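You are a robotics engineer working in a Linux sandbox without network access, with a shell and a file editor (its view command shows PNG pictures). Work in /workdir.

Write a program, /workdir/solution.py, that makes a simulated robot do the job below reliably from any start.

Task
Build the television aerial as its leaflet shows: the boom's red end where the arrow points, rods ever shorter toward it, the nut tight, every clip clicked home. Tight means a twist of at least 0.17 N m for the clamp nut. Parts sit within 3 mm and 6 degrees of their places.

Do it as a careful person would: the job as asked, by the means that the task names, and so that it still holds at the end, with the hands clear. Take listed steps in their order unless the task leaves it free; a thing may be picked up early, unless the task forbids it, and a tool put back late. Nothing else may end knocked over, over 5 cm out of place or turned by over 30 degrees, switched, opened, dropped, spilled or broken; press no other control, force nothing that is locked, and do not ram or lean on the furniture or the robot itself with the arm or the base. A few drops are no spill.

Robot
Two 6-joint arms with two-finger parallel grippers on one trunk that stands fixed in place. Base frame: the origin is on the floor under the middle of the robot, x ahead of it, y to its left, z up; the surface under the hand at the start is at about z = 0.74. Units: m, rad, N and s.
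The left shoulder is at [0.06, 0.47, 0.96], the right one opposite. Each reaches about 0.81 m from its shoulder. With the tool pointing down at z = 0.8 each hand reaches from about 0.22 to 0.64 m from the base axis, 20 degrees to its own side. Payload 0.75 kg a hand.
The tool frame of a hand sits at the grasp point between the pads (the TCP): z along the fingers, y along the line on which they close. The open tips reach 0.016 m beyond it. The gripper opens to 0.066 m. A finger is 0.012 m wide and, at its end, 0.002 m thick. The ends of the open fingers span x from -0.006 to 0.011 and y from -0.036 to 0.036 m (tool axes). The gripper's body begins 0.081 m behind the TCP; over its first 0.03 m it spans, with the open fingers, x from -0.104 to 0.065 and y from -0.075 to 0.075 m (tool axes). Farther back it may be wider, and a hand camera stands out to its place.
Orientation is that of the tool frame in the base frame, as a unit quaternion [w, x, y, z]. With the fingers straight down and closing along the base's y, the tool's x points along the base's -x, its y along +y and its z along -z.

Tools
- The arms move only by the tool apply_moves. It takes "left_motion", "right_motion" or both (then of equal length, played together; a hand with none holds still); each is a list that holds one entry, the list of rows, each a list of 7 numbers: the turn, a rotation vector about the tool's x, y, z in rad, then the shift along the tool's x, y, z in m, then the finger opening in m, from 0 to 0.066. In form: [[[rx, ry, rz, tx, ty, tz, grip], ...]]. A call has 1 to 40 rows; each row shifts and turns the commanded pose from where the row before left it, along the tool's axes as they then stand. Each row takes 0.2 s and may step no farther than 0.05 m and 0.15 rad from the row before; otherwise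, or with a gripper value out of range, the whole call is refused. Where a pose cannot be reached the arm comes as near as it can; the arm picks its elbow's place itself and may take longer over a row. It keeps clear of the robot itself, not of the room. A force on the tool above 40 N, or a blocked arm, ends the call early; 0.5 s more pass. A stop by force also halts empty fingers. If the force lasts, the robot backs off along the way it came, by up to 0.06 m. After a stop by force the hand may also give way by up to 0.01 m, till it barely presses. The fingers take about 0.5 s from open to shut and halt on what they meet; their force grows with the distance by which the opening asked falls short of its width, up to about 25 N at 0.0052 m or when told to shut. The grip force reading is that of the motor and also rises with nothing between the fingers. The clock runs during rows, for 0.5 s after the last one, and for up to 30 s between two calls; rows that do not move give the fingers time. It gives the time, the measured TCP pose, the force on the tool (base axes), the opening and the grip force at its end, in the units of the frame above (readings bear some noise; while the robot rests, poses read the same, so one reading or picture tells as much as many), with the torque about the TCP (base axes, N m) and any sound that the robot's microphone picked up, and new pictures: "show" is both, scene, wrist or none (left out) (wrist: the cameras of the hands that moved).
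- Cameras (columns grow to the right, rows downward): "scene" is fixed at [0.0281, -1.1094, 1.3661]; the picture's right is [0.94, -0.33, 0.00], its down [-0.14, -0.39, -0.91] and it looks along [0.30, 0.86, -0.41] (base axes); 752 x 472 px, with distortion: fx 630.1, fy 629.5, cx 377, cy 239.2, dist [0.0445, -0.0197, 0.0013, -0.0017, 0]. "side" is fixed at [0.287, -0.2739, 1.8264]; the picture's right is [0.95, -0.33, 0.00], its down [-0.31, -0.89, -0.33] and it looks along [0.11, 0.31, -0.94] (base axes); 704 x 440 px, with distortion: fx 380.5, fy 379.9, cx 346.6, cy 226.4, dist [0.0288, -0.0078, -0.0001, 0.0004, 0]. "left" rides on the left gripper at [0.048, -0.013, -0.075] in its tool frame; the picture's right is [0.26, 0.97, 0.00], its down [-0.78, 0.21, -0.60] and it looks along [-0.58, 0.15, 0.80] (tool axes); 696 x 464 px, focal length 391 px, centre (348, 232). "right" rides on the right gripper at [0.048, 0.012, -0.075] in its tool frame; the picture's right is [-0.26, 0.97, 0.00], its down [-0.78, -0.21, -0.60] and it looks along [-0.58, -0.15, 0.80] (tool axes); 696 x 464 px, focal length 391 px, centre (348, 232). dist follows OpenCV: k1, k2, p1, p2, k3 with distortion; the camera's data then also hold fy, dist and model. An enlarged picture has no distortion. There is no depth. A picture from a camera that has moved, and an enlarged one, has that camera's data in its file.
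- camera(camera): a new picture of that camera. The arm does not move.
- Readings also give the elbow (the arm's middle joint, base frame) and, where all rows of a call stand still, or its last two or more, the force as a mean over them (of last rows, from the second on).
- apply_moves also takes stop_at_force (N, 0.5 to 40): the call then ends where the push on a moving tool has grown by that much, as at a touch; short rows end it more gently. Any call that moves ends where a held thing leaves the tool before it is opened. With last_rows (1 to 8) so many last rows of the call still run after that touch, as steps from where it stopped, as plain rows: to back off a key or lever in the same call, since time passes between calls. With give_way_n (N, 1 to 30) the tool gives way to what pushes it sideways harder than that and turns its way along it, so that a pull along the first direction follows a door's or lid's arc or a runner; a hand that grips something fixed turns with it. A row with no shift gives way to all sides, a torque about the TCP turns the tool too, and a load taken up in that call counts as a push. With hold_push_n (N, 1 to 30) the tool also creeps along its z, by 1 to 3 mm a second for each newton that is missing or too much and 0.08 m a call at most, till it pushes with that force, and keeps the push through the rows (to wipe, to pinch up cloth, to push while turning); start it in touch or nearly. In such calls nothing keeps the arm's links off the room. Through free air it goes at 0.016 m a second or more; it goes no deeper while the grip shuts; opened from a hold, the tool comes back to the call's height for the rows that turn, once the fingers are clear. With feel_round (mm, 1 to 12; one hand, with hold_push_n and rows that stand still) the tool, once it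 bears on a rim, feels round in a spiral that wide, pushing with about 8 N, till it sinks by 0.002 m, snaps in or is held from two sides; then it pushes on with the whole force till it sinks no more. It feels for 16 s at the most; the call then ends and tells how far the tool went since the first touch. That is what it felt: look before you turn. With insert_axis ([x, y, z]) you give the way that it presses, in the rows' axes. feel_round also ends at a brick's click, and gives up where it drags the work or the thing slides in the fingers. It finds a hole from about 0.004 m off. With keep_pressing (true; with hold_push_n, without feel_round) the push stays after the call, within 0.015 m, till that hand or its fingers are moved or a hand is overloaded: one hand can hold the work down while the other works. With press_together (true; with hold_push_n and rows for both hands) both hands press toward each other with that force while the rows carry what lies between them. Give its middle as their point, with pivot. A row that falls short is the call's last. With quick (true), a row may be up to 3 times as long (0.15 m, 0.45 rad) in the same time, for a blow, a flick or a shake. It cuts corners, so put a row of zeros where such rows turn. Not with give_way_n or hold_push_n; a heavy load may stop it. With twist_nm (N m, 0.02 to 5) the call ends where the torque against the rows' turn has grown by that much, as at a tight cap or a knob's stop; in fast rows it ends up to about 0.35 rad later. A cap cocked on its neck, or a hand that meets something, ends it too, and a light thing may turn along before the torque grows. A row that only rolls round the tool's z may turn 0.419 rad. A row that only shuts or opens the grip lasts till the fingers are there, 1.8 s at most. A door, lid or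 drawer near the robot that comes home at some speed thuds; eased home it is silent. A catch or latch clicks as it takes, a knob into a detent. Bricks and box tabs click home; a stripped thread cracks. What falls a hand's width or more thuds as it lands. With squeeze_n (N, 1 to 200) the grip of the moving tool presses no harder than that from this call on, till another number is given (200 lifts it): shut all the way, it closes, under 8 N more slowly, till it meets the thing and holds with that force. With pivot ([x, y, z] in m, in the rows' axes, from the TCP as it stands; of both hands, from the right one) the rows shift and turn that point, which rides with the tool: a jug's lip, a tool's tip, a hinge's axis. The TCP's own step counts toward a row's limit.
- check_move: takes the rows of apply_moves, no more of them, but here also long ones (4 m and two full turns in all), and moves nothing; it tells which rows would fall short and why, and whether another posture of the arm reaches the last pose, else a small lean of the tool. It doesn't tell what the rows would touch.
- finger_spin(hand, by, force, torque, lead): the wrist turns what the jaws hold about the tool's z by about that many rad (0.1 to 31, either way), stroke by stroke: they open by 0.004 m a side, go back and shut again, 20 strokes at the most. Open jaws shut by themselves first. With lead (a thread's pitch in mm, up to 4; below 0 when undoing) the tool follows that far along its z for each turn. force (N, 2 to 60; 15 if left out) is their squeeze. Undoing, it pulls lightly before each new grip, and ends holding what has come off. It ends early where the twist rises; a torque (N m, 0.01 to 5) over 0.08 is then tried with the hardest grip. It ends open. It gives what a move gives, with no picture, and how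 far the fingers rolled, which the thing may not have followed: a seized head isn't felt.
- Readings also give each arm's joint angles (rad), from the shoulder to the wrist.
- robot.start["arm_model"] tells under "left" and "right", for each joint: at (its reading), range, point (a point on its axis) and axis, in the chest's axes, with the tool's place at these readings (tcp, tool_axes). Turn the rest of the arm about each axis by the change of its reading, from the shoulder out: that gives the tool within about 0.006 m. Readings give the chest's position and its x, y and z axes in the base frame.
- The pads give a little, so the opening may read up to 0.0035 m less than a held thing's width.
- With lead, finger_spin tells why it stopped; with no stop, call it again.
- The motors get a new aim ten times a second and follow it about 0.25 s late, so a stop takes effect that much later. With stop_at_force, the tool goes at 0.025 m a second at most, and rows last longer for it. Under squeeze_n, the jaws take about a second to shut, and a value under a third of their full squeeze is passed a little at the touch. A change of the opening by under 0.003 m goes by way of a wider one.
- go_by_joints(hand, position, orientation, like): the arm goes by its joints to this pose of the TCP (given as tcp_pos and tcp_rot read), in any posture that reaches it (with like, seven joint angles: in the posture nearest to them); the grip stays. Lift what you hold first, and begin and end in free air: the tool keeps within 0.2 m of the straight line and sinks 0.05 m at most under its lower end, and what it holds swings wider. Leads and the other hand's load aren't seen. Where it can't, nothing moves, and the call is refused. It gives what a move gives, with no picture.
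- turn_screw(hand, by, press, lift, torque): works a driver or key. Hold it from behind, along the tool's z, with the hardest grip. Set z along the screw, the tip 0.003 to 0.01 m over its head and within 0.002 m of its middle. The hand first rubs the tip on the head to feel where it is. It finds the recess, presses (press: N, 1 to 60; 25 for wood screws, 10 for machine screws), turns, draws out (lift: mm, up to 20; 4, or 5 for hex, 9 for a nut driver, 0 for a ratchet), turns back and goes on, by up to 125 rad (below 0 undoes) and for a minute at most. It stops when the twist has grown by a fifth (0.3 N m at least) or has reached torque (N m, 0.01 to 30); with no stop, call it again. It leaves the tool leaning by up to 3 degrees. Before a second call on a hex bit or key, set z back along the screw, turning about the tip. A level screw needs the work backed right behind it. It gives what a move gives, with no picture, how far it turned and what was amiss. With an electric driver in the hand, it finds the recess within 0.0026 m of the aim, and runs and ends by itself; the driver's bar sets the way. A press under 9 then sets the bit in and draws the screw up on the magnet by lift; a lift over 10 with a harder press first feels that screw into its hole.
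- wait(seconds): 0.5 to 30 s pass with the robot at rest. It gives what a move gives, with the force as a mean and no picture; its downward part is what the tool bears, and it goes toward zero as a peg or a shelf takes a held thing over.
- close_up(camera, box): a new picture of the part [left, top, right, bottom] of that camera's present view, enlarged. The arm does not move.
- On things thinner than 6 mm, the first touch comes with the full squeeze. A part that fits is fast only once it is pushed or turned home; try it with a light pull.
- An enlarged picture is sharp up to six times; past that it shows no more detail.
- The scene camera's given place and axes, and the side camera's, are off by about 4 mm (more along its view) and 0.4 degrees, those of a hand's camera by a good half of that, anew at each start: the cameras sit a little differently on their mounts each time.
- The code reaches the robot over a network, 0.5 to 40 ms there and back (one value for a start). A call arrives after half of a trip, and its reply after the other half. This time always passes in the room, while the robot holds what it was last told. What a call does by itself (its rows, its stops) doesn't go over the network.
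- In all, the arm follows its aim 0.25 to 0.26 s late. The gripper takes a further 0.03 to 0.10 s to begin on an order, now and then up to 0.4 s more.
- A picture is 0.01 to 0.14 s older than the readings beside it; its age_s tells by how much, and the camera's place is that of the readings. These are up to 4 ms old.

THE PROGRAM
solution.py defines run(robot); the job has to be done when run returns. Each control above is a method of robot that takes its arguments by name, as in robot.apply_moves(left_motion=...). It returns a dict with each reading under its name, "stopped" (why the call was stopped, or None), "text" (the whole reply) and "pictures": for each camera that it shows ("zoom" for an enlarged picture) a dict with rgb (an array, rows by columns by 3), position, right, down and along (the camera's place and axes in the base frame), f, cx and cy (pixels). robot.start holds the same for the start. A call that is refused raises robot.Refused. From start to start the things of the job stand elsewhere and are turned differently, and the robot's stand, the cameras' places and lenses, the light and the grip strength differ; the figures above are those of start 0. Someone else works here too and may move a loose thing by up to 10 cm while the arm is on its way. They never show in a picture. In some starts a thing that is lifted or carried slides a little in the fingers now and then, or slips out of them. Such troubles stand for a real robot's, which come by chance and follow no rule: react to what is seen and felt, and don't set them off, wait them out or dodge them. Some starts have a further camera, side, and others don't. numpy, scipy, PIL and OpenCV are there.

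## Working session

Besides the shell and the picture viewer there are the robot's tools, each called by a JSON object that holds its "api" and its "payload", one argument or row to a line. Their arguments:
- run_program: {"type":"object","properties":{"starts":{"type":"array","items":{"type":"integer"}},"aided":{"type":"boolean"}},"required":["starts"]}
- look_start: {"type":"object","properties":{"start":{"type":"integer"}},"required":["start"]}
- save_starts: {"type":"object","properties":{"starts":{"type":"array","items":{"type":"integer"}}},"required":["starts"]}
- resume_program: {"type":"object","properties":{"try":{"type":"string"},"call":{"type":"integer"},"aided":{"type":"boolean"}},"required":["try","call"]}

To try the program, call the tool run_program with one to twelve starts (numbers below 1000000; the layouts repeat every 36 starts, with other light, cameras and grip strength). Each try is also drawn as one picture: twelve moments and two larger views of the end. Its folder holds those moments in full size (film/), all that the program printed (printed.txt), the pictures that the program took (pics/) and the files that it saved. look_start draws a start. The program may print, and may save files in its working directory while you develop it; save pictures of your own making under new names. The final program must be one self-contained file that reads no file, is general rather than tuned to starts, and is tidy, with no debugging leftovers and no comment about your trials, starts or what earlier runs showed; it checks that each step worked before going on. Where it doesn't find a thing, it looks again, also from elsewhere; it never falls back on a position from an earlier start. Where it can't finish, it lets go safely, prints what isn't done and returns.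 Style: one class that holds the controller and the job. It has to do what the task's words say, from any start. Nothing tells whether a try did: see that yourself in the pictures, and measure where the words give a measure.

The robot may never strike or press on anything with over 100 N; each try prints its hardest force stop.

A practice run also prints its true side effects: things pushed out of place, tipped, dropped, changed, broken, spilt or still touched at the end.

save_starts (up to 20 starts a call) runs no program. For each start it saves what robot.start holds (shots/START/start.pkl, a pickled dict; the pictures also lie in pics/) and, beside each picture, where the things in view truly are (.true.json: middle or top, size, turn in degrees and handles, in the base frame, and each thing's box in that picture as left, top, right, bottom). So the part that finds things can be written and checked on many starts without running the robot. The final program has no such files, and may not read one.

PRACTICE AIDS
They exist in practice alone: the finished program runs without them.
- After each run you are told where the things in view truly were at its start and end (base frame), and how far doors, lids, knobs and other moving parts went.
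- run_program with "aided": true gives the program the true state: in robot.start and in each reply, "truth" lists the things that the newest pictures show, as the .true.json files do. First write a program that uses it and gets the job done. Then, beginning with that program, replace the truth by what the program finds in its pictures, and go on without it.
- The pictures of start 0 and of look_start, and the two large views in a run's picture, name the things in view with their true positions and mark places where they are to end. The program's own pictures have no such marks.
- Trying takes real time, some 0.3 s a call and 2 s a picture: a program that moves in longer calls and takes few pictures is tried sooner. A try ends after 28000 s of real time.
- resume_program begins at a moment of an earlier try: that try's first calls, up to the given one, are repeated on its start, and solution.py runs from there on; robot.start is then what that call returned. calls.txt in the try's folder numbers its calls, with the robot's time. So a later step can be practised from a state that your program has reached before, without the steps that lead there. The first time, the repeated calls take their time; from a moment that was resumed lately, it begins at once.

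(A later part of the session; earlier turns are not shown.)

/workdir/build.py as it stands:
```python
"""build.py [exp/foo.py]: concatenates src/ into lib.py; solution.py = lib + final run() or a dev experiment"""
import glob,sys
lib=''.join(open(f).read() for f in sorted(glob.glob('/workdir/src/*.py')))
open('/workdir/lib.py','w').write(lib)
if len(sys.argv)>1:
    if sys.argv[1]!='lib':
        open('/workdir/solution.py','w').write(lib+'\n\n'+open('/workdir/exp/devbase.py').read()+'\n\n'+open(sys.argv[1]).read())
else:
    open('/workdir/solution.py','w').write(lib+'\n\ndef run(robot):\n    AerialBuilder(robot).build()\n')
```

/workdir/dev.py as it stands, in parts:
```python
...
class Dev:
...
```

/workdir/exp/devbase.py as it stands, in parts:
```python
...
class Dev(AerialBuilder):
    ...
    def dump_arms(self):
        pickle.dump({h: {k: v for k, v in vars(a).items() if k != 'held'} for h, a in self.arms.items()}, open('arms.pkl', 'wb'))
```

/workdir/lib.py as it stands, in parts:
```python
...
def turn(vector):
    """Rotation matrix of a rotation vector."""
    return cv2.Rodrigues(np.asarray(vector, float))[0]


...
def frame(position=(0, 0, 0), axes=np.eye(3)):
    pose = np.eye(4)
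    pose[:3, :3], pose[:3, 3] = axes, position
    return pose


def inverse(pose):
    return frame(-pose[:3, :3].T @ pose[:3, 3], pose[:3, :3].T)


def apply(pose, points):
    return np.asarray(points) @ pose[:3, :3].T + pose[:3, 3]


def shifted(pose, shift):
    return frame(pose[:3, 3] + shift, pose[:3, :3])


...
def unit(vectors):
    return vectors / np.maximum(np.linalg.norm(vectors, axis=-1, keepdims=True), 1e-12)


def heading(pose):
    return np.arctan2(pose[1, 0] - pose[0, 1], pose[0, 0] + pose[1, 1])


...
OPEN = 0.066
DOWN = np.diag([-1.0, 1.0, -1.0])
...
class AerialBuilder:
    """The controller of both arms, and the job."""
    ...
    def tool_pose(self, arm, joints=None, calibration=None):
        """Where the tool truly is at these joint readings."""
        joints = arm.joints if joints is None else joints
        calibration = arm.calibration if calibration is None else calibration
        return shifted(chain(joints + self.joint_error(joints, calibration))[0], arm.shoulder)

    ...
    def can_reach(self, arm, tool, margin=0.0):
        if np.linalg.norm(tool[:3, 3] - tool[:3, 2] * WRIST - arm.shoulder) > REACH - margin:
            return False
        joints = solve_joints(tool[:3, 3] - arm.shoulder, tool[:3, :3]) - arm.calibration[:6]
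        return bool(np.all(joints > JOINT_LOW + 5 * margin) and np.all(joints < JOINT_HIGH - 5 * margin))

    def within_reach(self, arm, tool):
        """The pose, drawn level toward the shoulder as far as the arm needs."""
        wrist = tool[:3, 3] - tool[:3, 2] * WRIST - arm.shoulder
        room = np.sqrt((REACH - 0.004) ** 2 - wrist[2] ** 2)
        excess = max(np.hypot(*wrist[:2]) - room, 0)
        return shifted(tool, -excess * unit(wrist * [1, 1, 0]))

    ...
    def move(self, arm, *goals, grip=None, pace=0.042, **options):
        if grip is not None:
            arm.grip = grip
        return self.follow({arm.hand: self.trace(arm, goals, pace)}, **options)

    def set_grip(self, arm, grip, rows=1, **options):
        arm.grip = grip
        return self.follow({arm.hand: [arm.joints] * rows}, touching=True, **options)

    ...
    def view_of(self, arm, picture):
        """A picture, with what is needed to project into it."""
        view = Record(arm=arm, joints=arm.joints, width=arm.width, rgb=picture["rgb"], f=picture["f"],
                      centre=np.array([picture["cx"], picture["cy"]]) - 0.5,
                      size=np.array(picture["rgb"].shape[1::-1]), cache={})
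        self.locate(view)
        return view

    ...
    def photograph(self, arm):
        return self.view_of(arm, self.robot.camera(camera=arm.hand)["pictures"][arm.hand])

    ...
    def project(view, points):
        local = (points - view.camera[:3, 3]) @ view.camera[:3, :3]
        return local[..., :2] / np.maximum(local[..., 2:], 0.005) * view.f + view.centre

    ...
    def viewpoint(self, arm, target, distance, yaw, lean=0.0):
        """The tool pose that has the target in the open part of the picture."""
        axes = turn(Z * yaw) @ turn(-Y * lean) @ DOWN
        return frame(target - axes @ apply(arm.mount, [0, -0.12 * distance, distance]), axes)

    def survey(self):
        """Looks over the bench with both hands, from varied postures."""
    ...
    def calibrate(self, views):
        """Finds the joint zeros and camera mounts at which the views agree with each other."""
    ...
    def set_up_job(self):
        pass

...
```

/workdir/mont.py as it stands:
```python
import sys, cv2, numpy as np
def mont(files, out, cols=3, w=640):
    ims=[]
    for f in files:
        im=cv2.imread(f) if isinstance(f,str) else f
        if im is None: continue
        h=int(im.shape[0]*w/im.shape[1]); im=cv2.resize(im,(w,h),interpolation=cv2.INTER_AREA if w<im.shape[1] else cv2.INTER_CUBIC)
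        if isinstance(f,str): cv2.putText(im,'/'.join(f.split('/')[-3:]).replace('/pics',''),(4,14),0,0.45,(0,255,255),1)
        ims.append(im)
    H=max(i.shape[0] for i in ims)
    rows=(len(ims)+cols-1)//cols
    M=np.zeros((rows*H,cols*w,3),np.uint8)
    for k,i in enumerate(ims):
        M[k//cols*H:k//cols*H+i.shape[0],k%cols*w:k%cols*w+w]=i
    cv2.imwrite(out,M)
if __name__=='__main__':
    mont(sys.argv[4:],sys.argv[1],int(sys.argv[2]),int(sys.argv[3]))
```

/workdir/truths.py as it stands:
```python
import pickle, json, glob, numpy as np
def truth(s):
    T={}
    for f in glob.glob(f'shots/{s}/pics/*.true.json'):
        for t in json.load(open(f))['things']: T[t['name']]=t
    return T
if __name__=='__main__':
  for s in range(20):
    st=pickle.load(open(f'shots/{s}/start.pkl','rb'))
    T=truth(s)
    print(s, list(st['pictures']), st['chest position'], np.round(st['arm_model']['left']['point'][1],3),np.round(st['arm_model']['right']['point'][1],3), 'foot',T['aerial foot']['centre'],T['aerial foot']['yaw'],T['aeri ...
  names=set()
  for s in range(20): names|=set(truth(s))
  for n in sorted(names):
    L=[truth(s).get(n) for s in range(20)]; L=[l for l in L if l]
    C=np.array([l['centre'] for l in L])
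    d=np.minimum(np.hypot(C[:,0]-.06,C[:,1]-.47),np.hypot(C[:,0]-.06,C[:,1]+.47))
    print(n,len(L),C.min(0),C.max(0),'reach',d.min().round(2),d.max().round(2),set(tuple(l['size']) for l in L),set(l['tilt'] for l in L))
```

View /workdir/tmp/m.png

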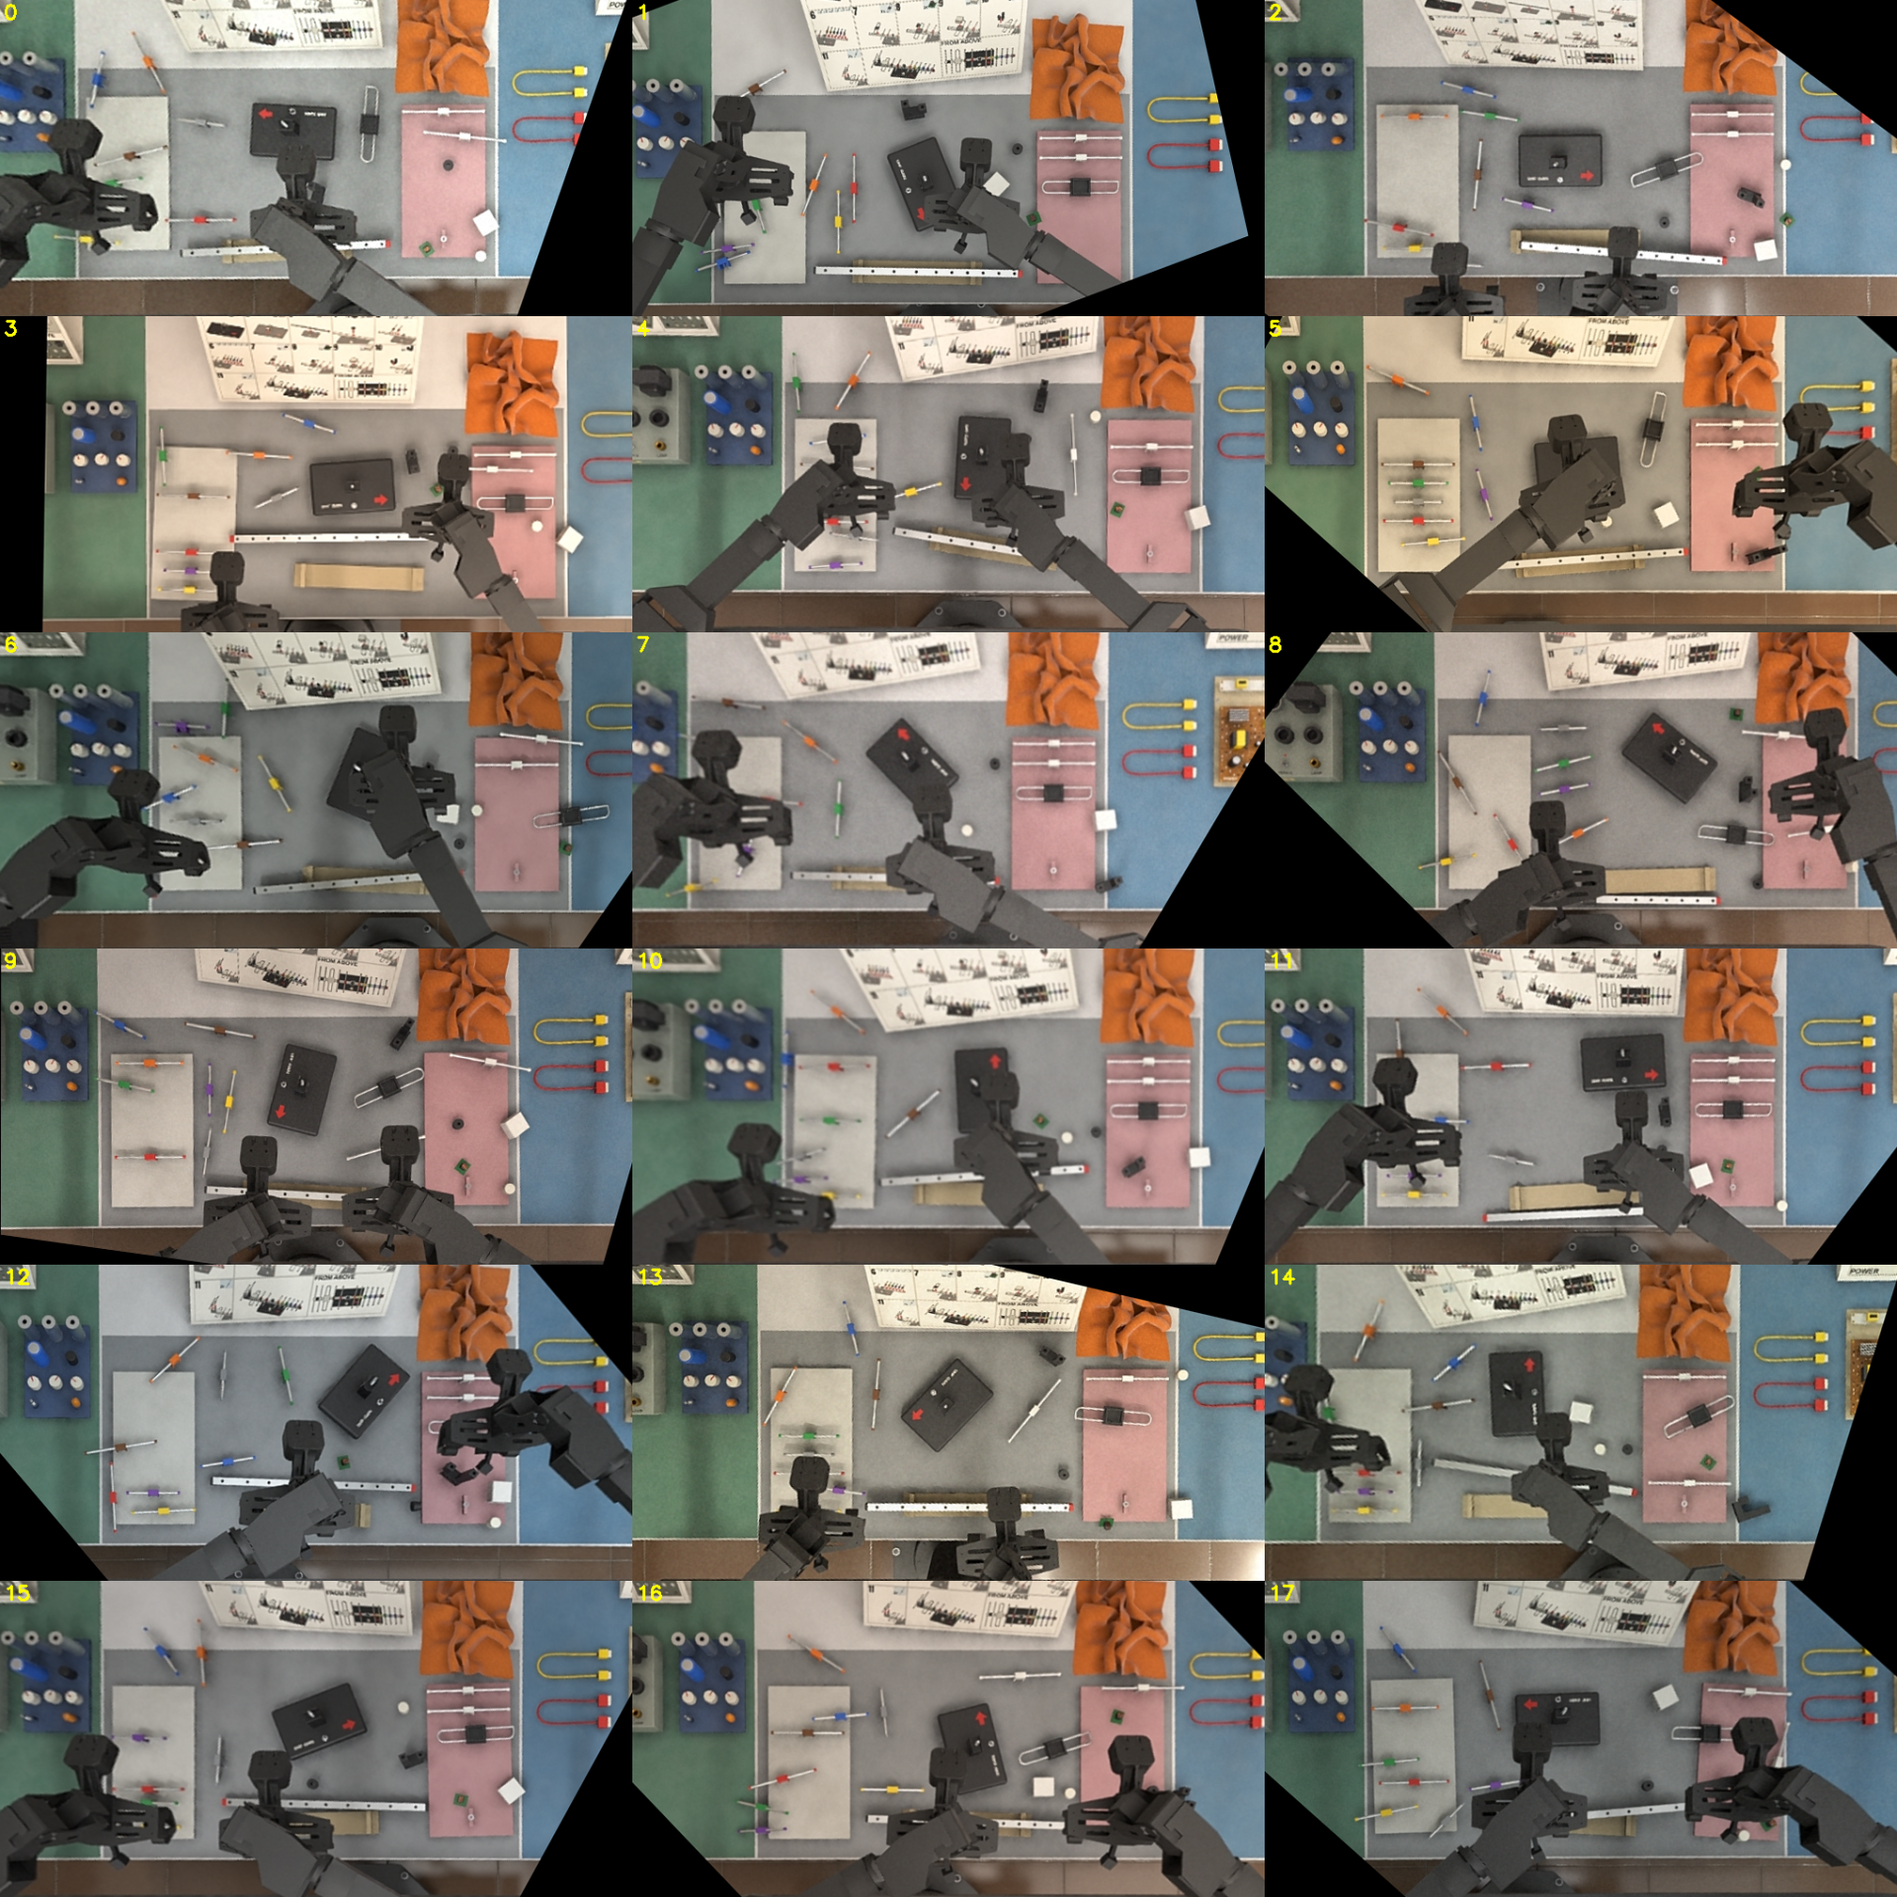

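```bash
cd /workdir && cat > exp/e3.py <<'E'
def run(robot):
    B=Dev(robot); views=B.survey(); B.calibrate(views); B.dump_arms()
    T=pickle.load(open('/workdir/tmp/T0.pkl','rb'))
    L,R=B.arms['left'],B.arms['right']; index=[]
    park={'left':frame([.3,.5,1.0],DOWN),'right':frame([.3,-.5,1.0],DOWN)}
    B.move(R,park['right'])
    B.move(L,frame([.4,.42,.84],DOWN))
    for w in (.066,.045,.03,.02,.012,0.):
        B.set_grip(L,w,3); index.append(('finger',B.photograph(L).n))
    B.set_grip(L,OPEN)
    def shots(a,name,c,d,size,zmin):
        az=np.arctan2(*(c-a.shoulder)[1::-1]); n=0
        for yaw,lean in ((-1.5,.1),(-.7,-.5),(0,.35),(.8,-.1),(1.6,.15),(2.6,-.2)):
            for out in (0,.2,.4,.6):
                G=B.viewpoint(a,c,d,az+yaw,lean)
                Q=turn(-out*np.cross(Z,[np.cos(az),np.sin(az),0])); G=frame(c+Q@(G[:3,3]-c),Q@G[:3,:3])
                G[2,3]=max(G[2,3],zmin)
                if B.can_reach(a,G,.003): break
            else: continue
            B.move(a,*([B.within_reach(a,shifted(G,Z*.04))] if n==0 else []),G,show='wrist'); n+=1
            v=B.view_of(a,B.reply['pictures'][a.hand]); p=B.project(v,c); h=min(size/d*391,340)
            p=np.clip(p,[h,h*2/3],[696-h,464-h*2/3])
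            z=B.view_of(a,robot.close_up(camera=a.hand,box=[int(x) for x in (p[0]-h,p[1]-h*2/3,p[0]+h,p[1]+h*2/3)])['pictures']['zoom'])
            index.append((name,v.n,z.n))
        B.move(a,B.within_reach(a,shifted(B.tool_pose(a),Z*.05)))
    C=lambda n:np.array(T[n]['centre'])
    shots(L,'red',C('red director'),.16,.03,.81)
    shots(L,'foot',C('aerial foot'),.24,.08,.875)
    shots(L,'boomL',C('aerial boom')+[0,.11,0],.24,.14,.85)
    B.move(L,park['left'])
    shots(R,'boomR',C('aerial boom')-[0,.11,0],.24,.14,.85)
    shots(R,'bracket',np.array([.43,-.01,.775]),.22,.07,.86)
    shots(R,'dipole',C('folded dipole'),.2,.05,.86)
    for n in ('washer','balun board','gain knob','dipole cover','clamp nut'): shots(R,n,C(n),.16,.05 if 'cover' in n else .035,.81)
    shots(R,'reflector',np.array([.56,-.33,.76]),.2,.1,.84)
    pickle.dump(index,open('index.pkl','wb'))
    B.move(L,frame([.36,.12,.98],turn(X*-1.2)@turn(Z*-1.57)@DOWN))
    for k,yaw in enumerate((0,.8,1.57,2.4,-1.57)):
        B.move(R,frame([.36,-.13,.86],turn(Z*yaw)@DOWN),grip=OPEN if k%2==0 else .012); v=B.photograph(L); index.append(('gripper',v.n,R.joints,R.width))
    pickle.dump(index,open('index.pkl','wb'))
E
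python3 -c "
from truths import *
pickle.dump(truth(0),open('tmp/T0.pkl','wb'))"; python3 build.py exp/e3.py; grep -i -h bracket runs/00*/printed.txt runs/00*/*.txt | head -3; ls runs/006_start0; grep -n -i "bracket" exp/*.py dev.py | head
```

```text
calls.txt
film
film.png
log.pkl
log.txt
pics
printed.txt
solution.py
exp/e3.py:32:    shots(R,'bracket',np.array([.43,-.01,.775]),.22,.07,.86)
```

{"api": "run_program", "payload": {
  "starts": [0]
}}

```text
start 0: the program ran to its end; ended at 292 s after 183 calls; force stops 0; side effects: none; picture: runs/011_start0/film.png
truly, at the start (base frame, m): aerial foot middle [0.565, 0.042, 0.784], turned 86.0 degrees; aerial boom middle [0.315, 0.055, 0.763], turned -88.0 degrees; washer middle [0.335, -0.278, 0.757], turned -90.0 degrees; balun board middle [0.313, -0.242, 0.756], turned -56.0 degrees; clamp nut middle [0.491, -0.288, 0.756], turned 9.0 degrees; gain knob middle [0.298, -0.356, 0.756], turned 52.0 degrees; brown director middle [0.512, 0.383, 0.758], turned 14.0 degrees; red director middle [0.377, 0.239, 0.75], turned 0.0 degrees; orange director middle [0.712, 0.349, 0.75], turned 117.0 degrees; yellow director middle [0.336, 0.475, 0.758], turned 174.0 degrees; green director middle [0.454, 0.423, 0.758], turned 10.0 degrees; blue director middle [0.676, 0.458, 0.75], turned 78.0 degrees; purple director middle [0.378, 0.398, 0.758], turned 0.0 degrees; grey director middle [0.585, 0.237, 0.75], turned -8.0 degrees; folded dipole middle [0.581, -0.12, 0.75], turned 85.0 degrees; dipole cover middle [0.368, -0.367, 0.758], turned -60.0 degrees
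truly, at the end (base frame, m): aerial foot middle [0.565, 0.042, 0.784], turned 86.0 degrees; aerial boom middle [0.315, 0.055, 0.763], turned -88.0 degrees; washer middle [0.335, -0.278, 0.757], turned -90.0 degrees; balun board middle [0.313, -0.242, 0.756], turned -56.0 degrees; clamp nut middle [0.491, -0.288, 0.756], turned 9.0 degrees; gain knob middle [0.298, -0.356, 0.756], turned 52.0 degrees; brown director middle [0.512, 0.383, 0.758], turned 14.0 degrees; red director middle [0.377, 0.239, 0.75], turned 0.0 degrees; orange director middle [0.712, 0.349, 0.75], turned 117.0 degrees; yellow director middle [0.336, 0.475, 0.758], turned 174.0 degrees; green director middle [0.454, 0.423, 0.758], turned 10.0 degrees; blue director middle [0.676, 0.458, 0.75], turned 78.0 degrees; purple director middle [0.378, 0.398, 0.758], turned 0.0 degrees; grey director middle [0.585, 0.237, 0.75], turned -8.0 degrees; folded dipole middle [0.581, -0.12, 0.75], turned 85.0 degrees; dipole cover middle [0.368, -0.367, 0.758], turned -60.0 degrees
```

```bash
cd /workdir && cat > off.py <<'E'
"""offline helper: load dev views"""
import pickle, numpy as np, cv2, sys, glob, time
import lib; from lib import *
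from mont import mont
np.set_printoptions(precision=2, suppress=True, linewidth=200)
def builder(run):
    B=AerialBuilder.__new__(AerialBuilder)
    B.arms={h:Record(held=None,**d) for h,d in pickle.load(open(f'{run}/arms.pkl','rb')).items()}
    B.set_up_job(); B.run=run
    return B
def load(B,n):
    d=pickle.load(open(f'{B.run}/views/{n:03d}.pkl','rb')); arm=B.arms[d['hand']]
    arm.joints,arm.width=d['joints'],d['width']
    rgb=cv2.imread(f'{B.run}/views/{n:03d}.png')[...,::-1].copy()
    v=B.view_of(arm,dict(rgb=rgb,f=d['f'],cx=d['centre'][0]+.5,cy=d['centre'][1]+.5)); v.n=n
    return v
E
cat runs/011_start0/log.txt | head; python3 - <<'E'
import pickle
from mont import mont
I=pickle.load(open('/workdir/runs/011_start0/index.pkl','rb'))
import collections
D=collections.defaultdict(list)
for i in I: D[i[0]].append(i[1])
print(dict(D))
f=lambda n:'/workdir/runs/011_start0/views/%03d.png'%n
mont([f(n) for n in D['finger']+D['gripper']],'/workdir/tmp/m.png',3,640)
E
```

```text
{'finger': [16, 17, 18, 19, 20, 21], 'red': [22, 24, 26, 28, 30, 32], 'foot': [34, 36, 38, 40, 42, 44], 'boomL': [46, 48, 50, 52, 54, 56], 'boomR': [58, 60, 62, 64, 66, 68], 'bracket': [70, 72, 74, 76, 78, 80], 'dipole': [82, 84, 86, 88, 90, 92], 'washer': [94, 96, 98, 100, 102], 'balun board': [104, 106, 108, 110, 112], 'gain knob': [114, 116, 118, 120, 122], 'dipole cover': [124, 126, 128, 130, 132], 'clamp nut': [134, 136, 138, 140, 142, 144], 'reflector': [146, 148, 150, 152, 154, 156], 'gripper': [158, 159, 160, 161, 162]}
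```

View /workdir/tmp/m.png

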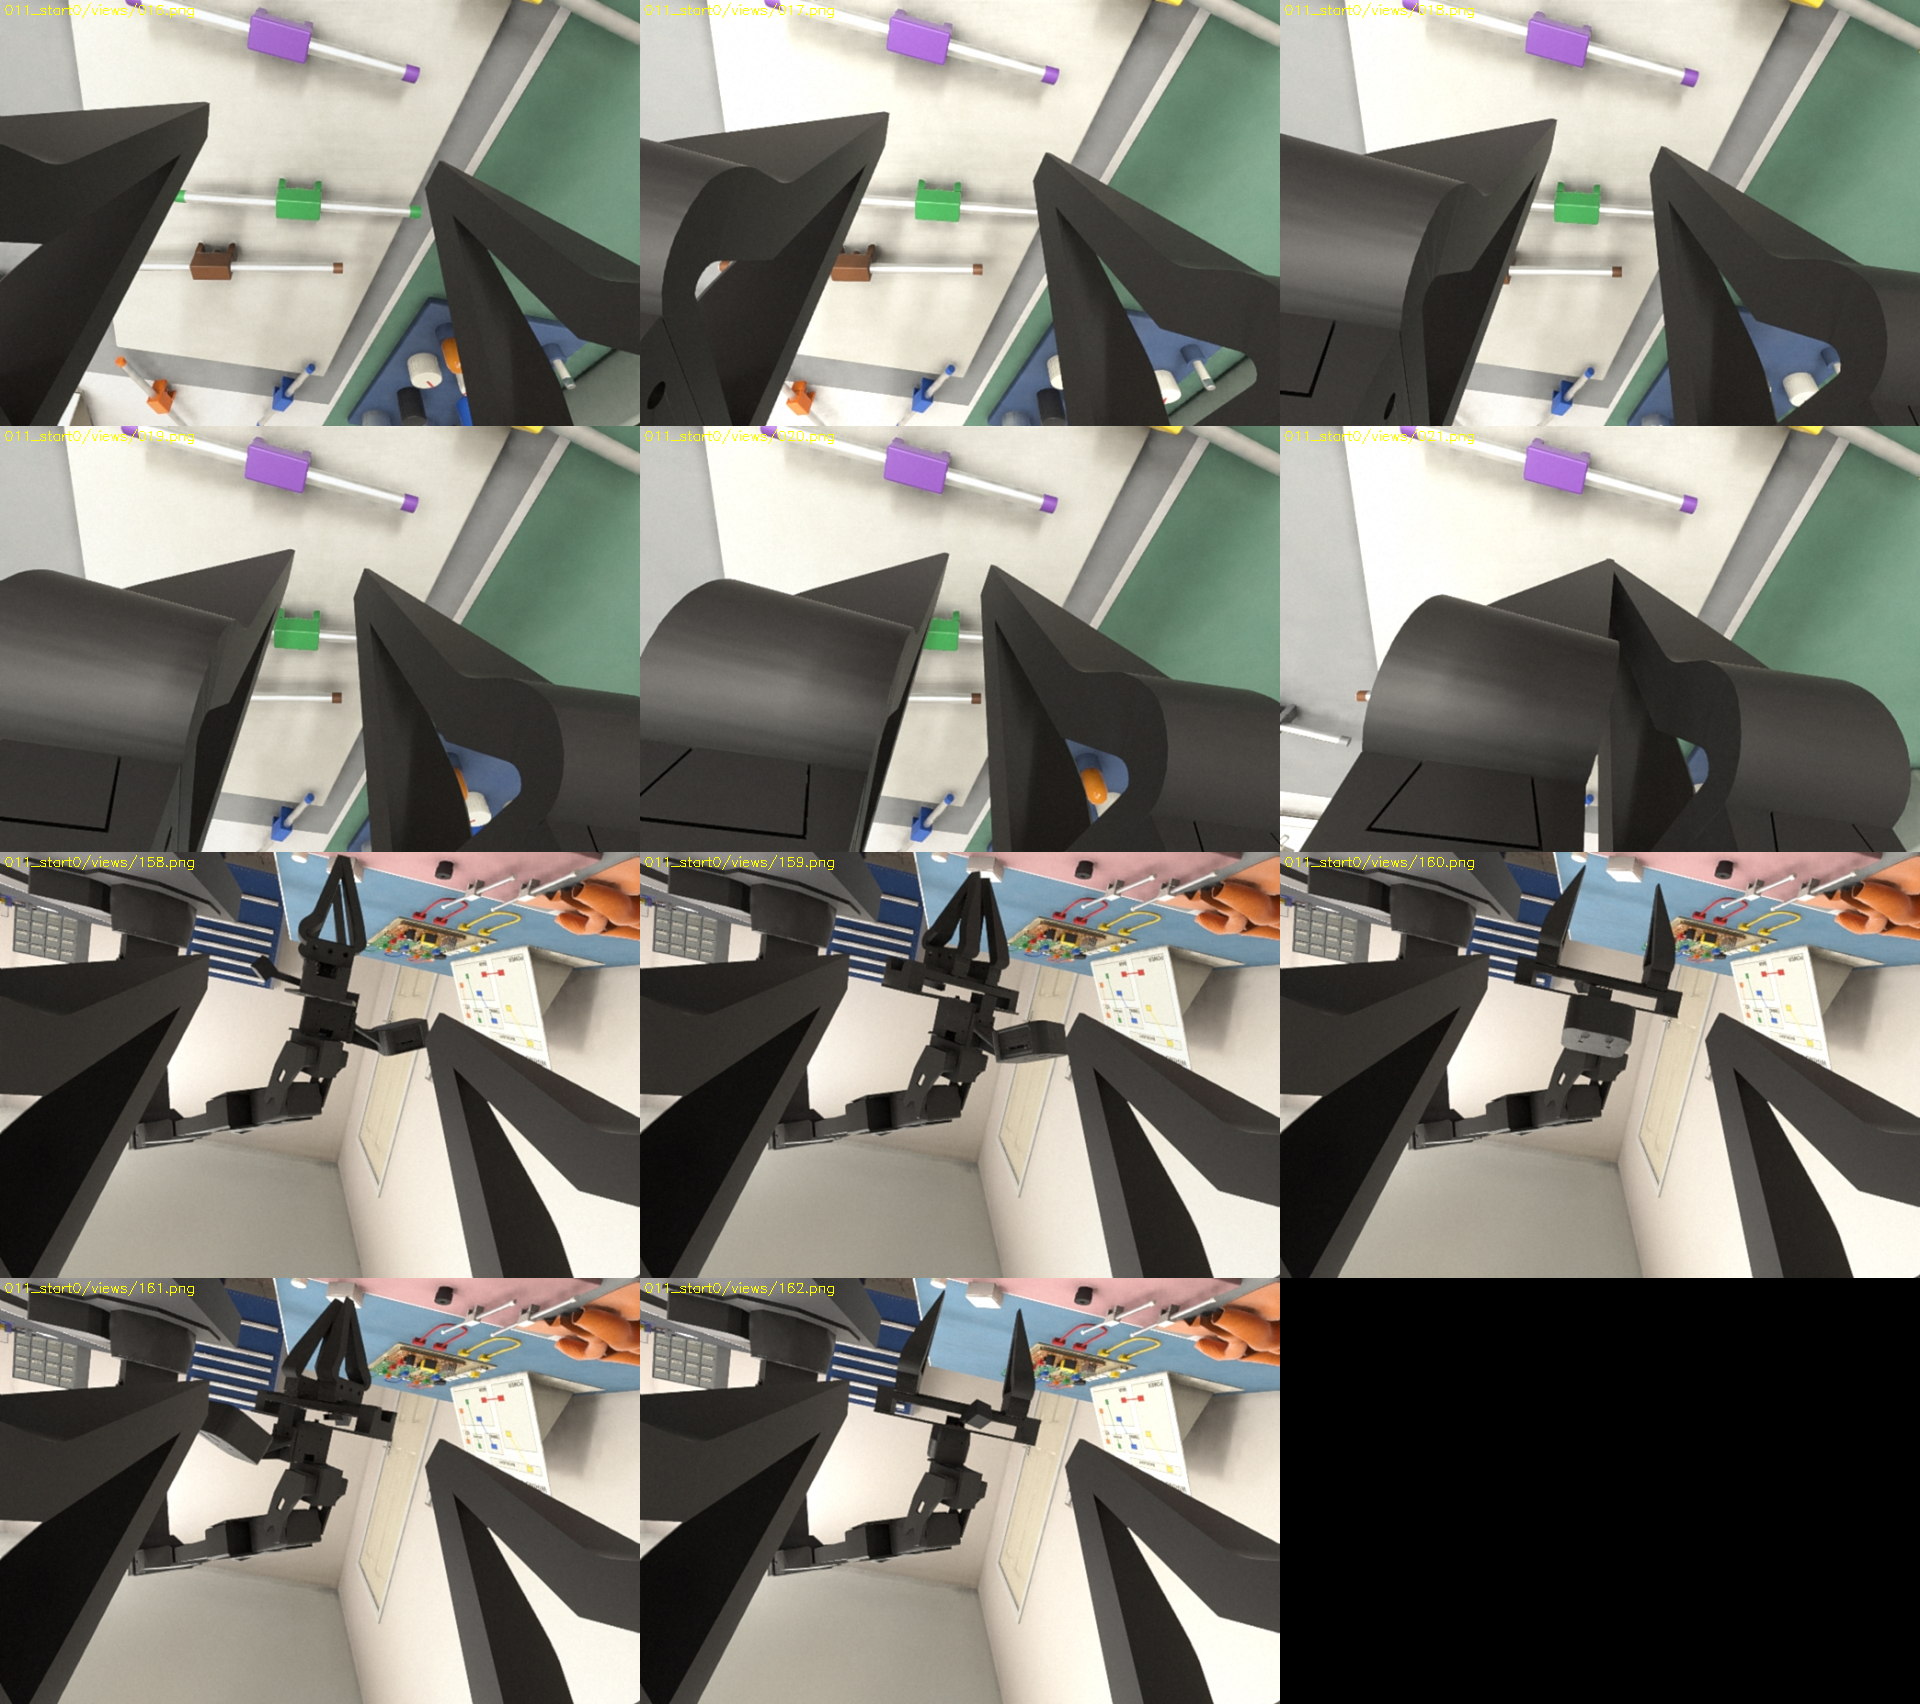

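```bash
cd /workdir && python3 - <<'E'
import cv2,numpy as np
from mont import mont
def f(n,g=1):
    im=cv2.imread('/workdir/runs/011_start0/views/%03d.png'%n)
    im=(255*(im/255.)**g).astype(np.uint8); cv2.putText(im,str(n),(4,24),0,.8,(0,255,255),2); return im
print(f(35).shape)
mont([f(n,.55) for n in (35,37,39,43,71,73,75,81,83,85,87,91)],'/workdir/tmp/m.png',3,660)
E
```

```text
(464, 696, 3)
```

View /workdir/tmp/m.png

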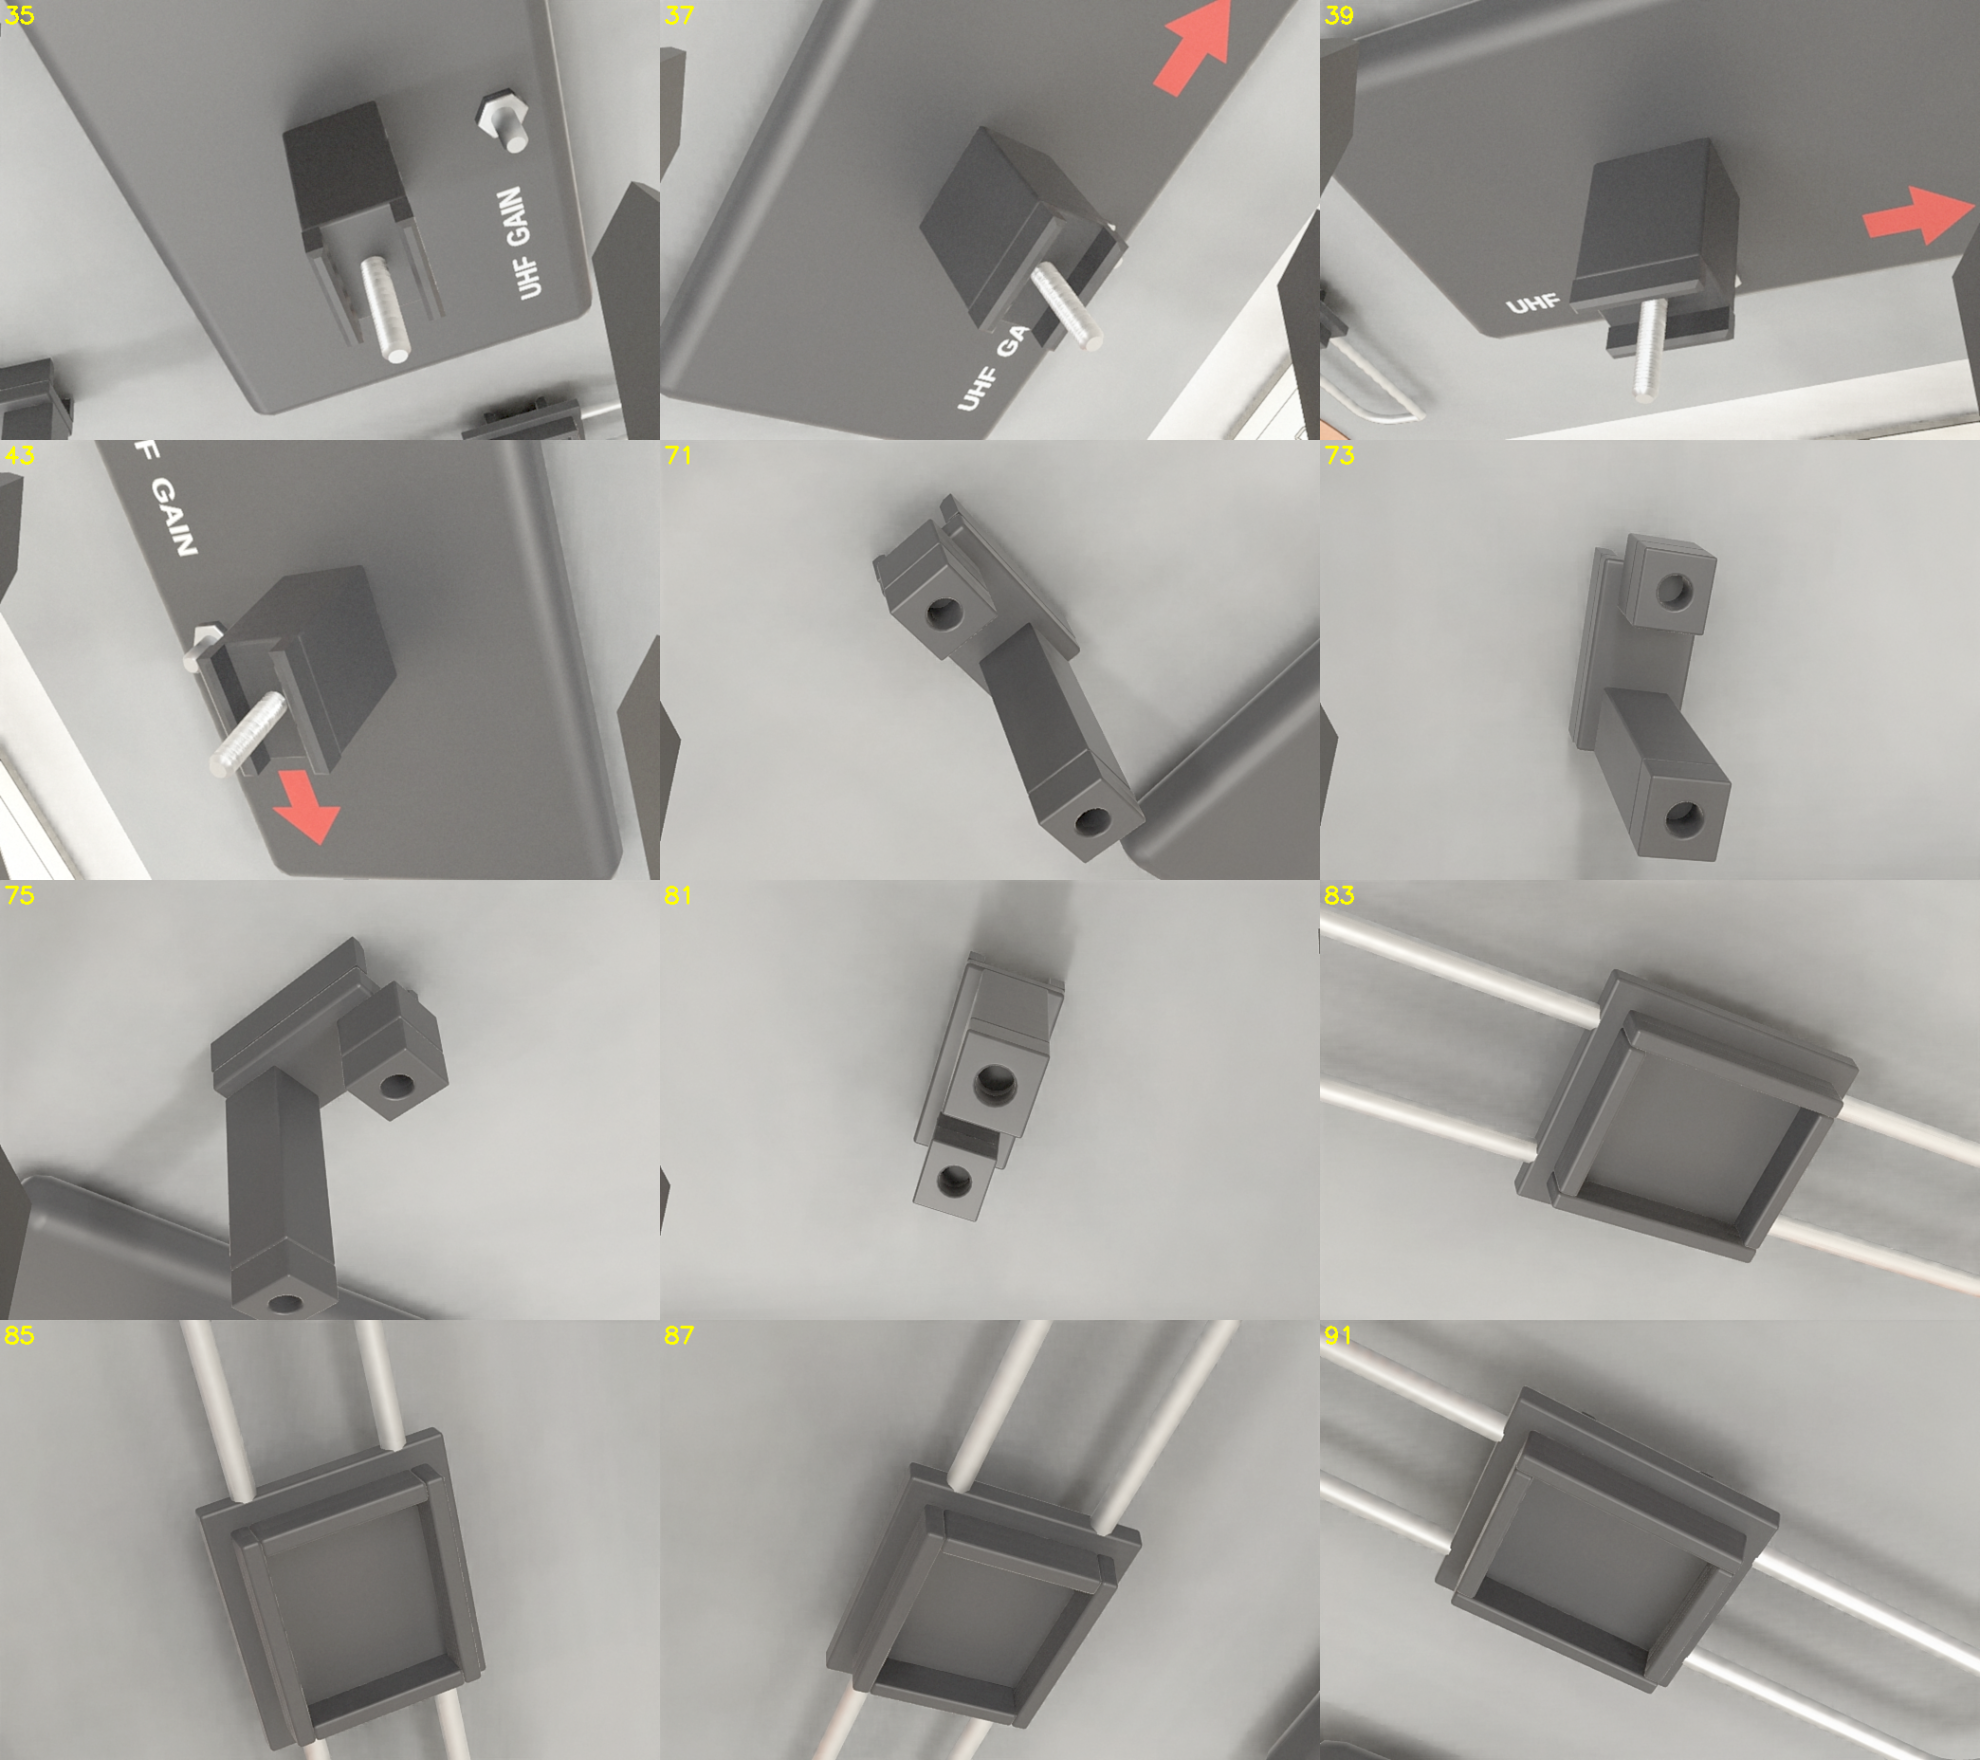

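```bash
cd /workdir && cat > tri.py <<'E'
from off import *
B=builder('runs/011_start0'); order=(35,37,39,43,71,73,75,81,83,85,87,91); V={n:load(B,n) for n in order}
def ray(p):
    n=order[int(p[1]//440)*3+int(p[0]//660)]; v=V[n]; q=(np.array([p[0]%660,p[1]%440])+.5)*696/660-.5
    return v.camera[:3,3],unit(v.camera[:3,:3]@np.r_[(q-v.centre)/v.f,1])
def tri(*ps):
    A=np.zeros((3,3));b=np.zeros(3)
    for p in ps:
        o,d=ray(p); M=np.eye(3)-np.outer(d,d); A+=M; b+=M@o
    x=np.linalg.solve(A,b); return x,max(np.linalg.norm(np.cross(x-ray(p)[0],ray(p)[1])) for p in ps)
def show(F,name,*ps):
    x,e=tri(*ps); print(name,apply(inverse(F),x)*1e3,'%.2f'%(e*1e3)); return x
F=frame([.565,.042,.74],turn(Z*np.radians(86)))
show(F,'stud top',(398,356),(1094,343),(1644,397),(218,769))
show(F,'shaft top',(516,146),(191,665))
show(F,'tip',(1975,206),(321,845))
show(F,'barb',(1164,26),(1909,186),(340,807))
show(F,'barb',(1226,62),(1923,244),(273,808))
show(F,'tail',(1154,84),(1863,215),(303,770))
show(F,'tail',(1176,97),(1869,238),(279,771))
show(F,'post foot',(284,133),(981,127),(1709,138),(396,674))
show(F,'post foot',(920,227),(1595,164),(362,566))
show(F,'wall base',(303,230),(1041,202),(1698,257),(341,750))
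show(F,'wall top',(306,250),(1047,212),(1699,282),(328,773))
F=frame([0,0,.74])
a=show(F,'tall',(1093,821),(1685,818),(286,1303),(995,1085))
b=show(F,'short',(944,613),(1674,591),(397,1086),(954,1181))
F=frame([*(a+b)[:2]/2,.74],turn(Z*np.arctan2(*(a-b)[1::-1]))); print(F[:3,3],heading(F))
show(F,'tall',(1093,821),(1685,818),(286,1303),(995,1085))
show(F,'short',(944,613),(1674,591),(397,1086),(954,1181))
show(F,'leg corner',(950,494),(353,937))
show(F,'plate corner',(958,514),(357,968))
show(F,'plate corner',(1079,650),(214,1086))
show(F,'head corner',(931,520),(395,981))
show(F,'head top',(951,563),(401,1049))
show(F,'tall base',(1030,623),(275,1068))
F=frame([.581,-.12,.74],turn(Z*np.radians(85)))
for n,ps in (('plate',((1615,971),(197,1506))),('plate',((1859,1064),(441,1428)))): show(F,n,*ps)
for n in (83,85,87,91):
    print(n,[B.project(V[n],apply(F,np.array([x,y,11])*1e-3)).round()*660/696 for x,y in((19,21),(19,-21))])
E
python3 tri.py
```

```text
stud top [-0.08 -6.39 90.33] 0.24
shaft top [  0.03 -46.61  38.91] 0.31
tip [ 72.53 -37.42  24.65] 0.47
barb [ 57.99 -25.94  24.33] 0.31
barb [ 58.14 -49.56  24.71] 0.72
tail [ 44.6  -34.17  24.  ] 0.17
tail [ 44.45 -42.33  24.87] 0.41
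post foot [14.94  4.6  24.2 ] 0.46
post foot [-15.91   4.65  24.65] 0.26
wall base [14.94  4.85 61.33] 0.70
wall top [15.73  5.43 68.58] 1.44
tall [446.68 -12.17  75.77] 1.37
short [413.62  -5.09  39.96] 1.51
[ 0.43 -0.01  0.74] -0.21071604758257895
tall [16.9   0.   75.77] 1.37
short [-16.9    0.    39.96] 1.51
leg corner [ -6.49   7.38 -21.49] 1.36
plate corner [ -6.53   7.22 -10.2 ] 1.42
plate corner [42.57  7.16 -5.77] 1.70
head corner [-17.65   4.46   5.89] 1.10
head top [-16.45   4.75  25.43] 1.47
tall base [19.19  4.71  5.92] 1.62
plate [ -7.9  -15.54 -67.71] 3.03
plate [22.05  0.91 26.57] 17.60
83 [array([264.57,  72.07]), array([502.59, 167.84])]
85 [array([421.98,  61.64]), array([464.66, 299.66])]
87 [array([497.84, 164.05]), array([383.1 , 339.48])]
91 [array([390.69, 355.6 ]), array([170.69, 250.34])]
```

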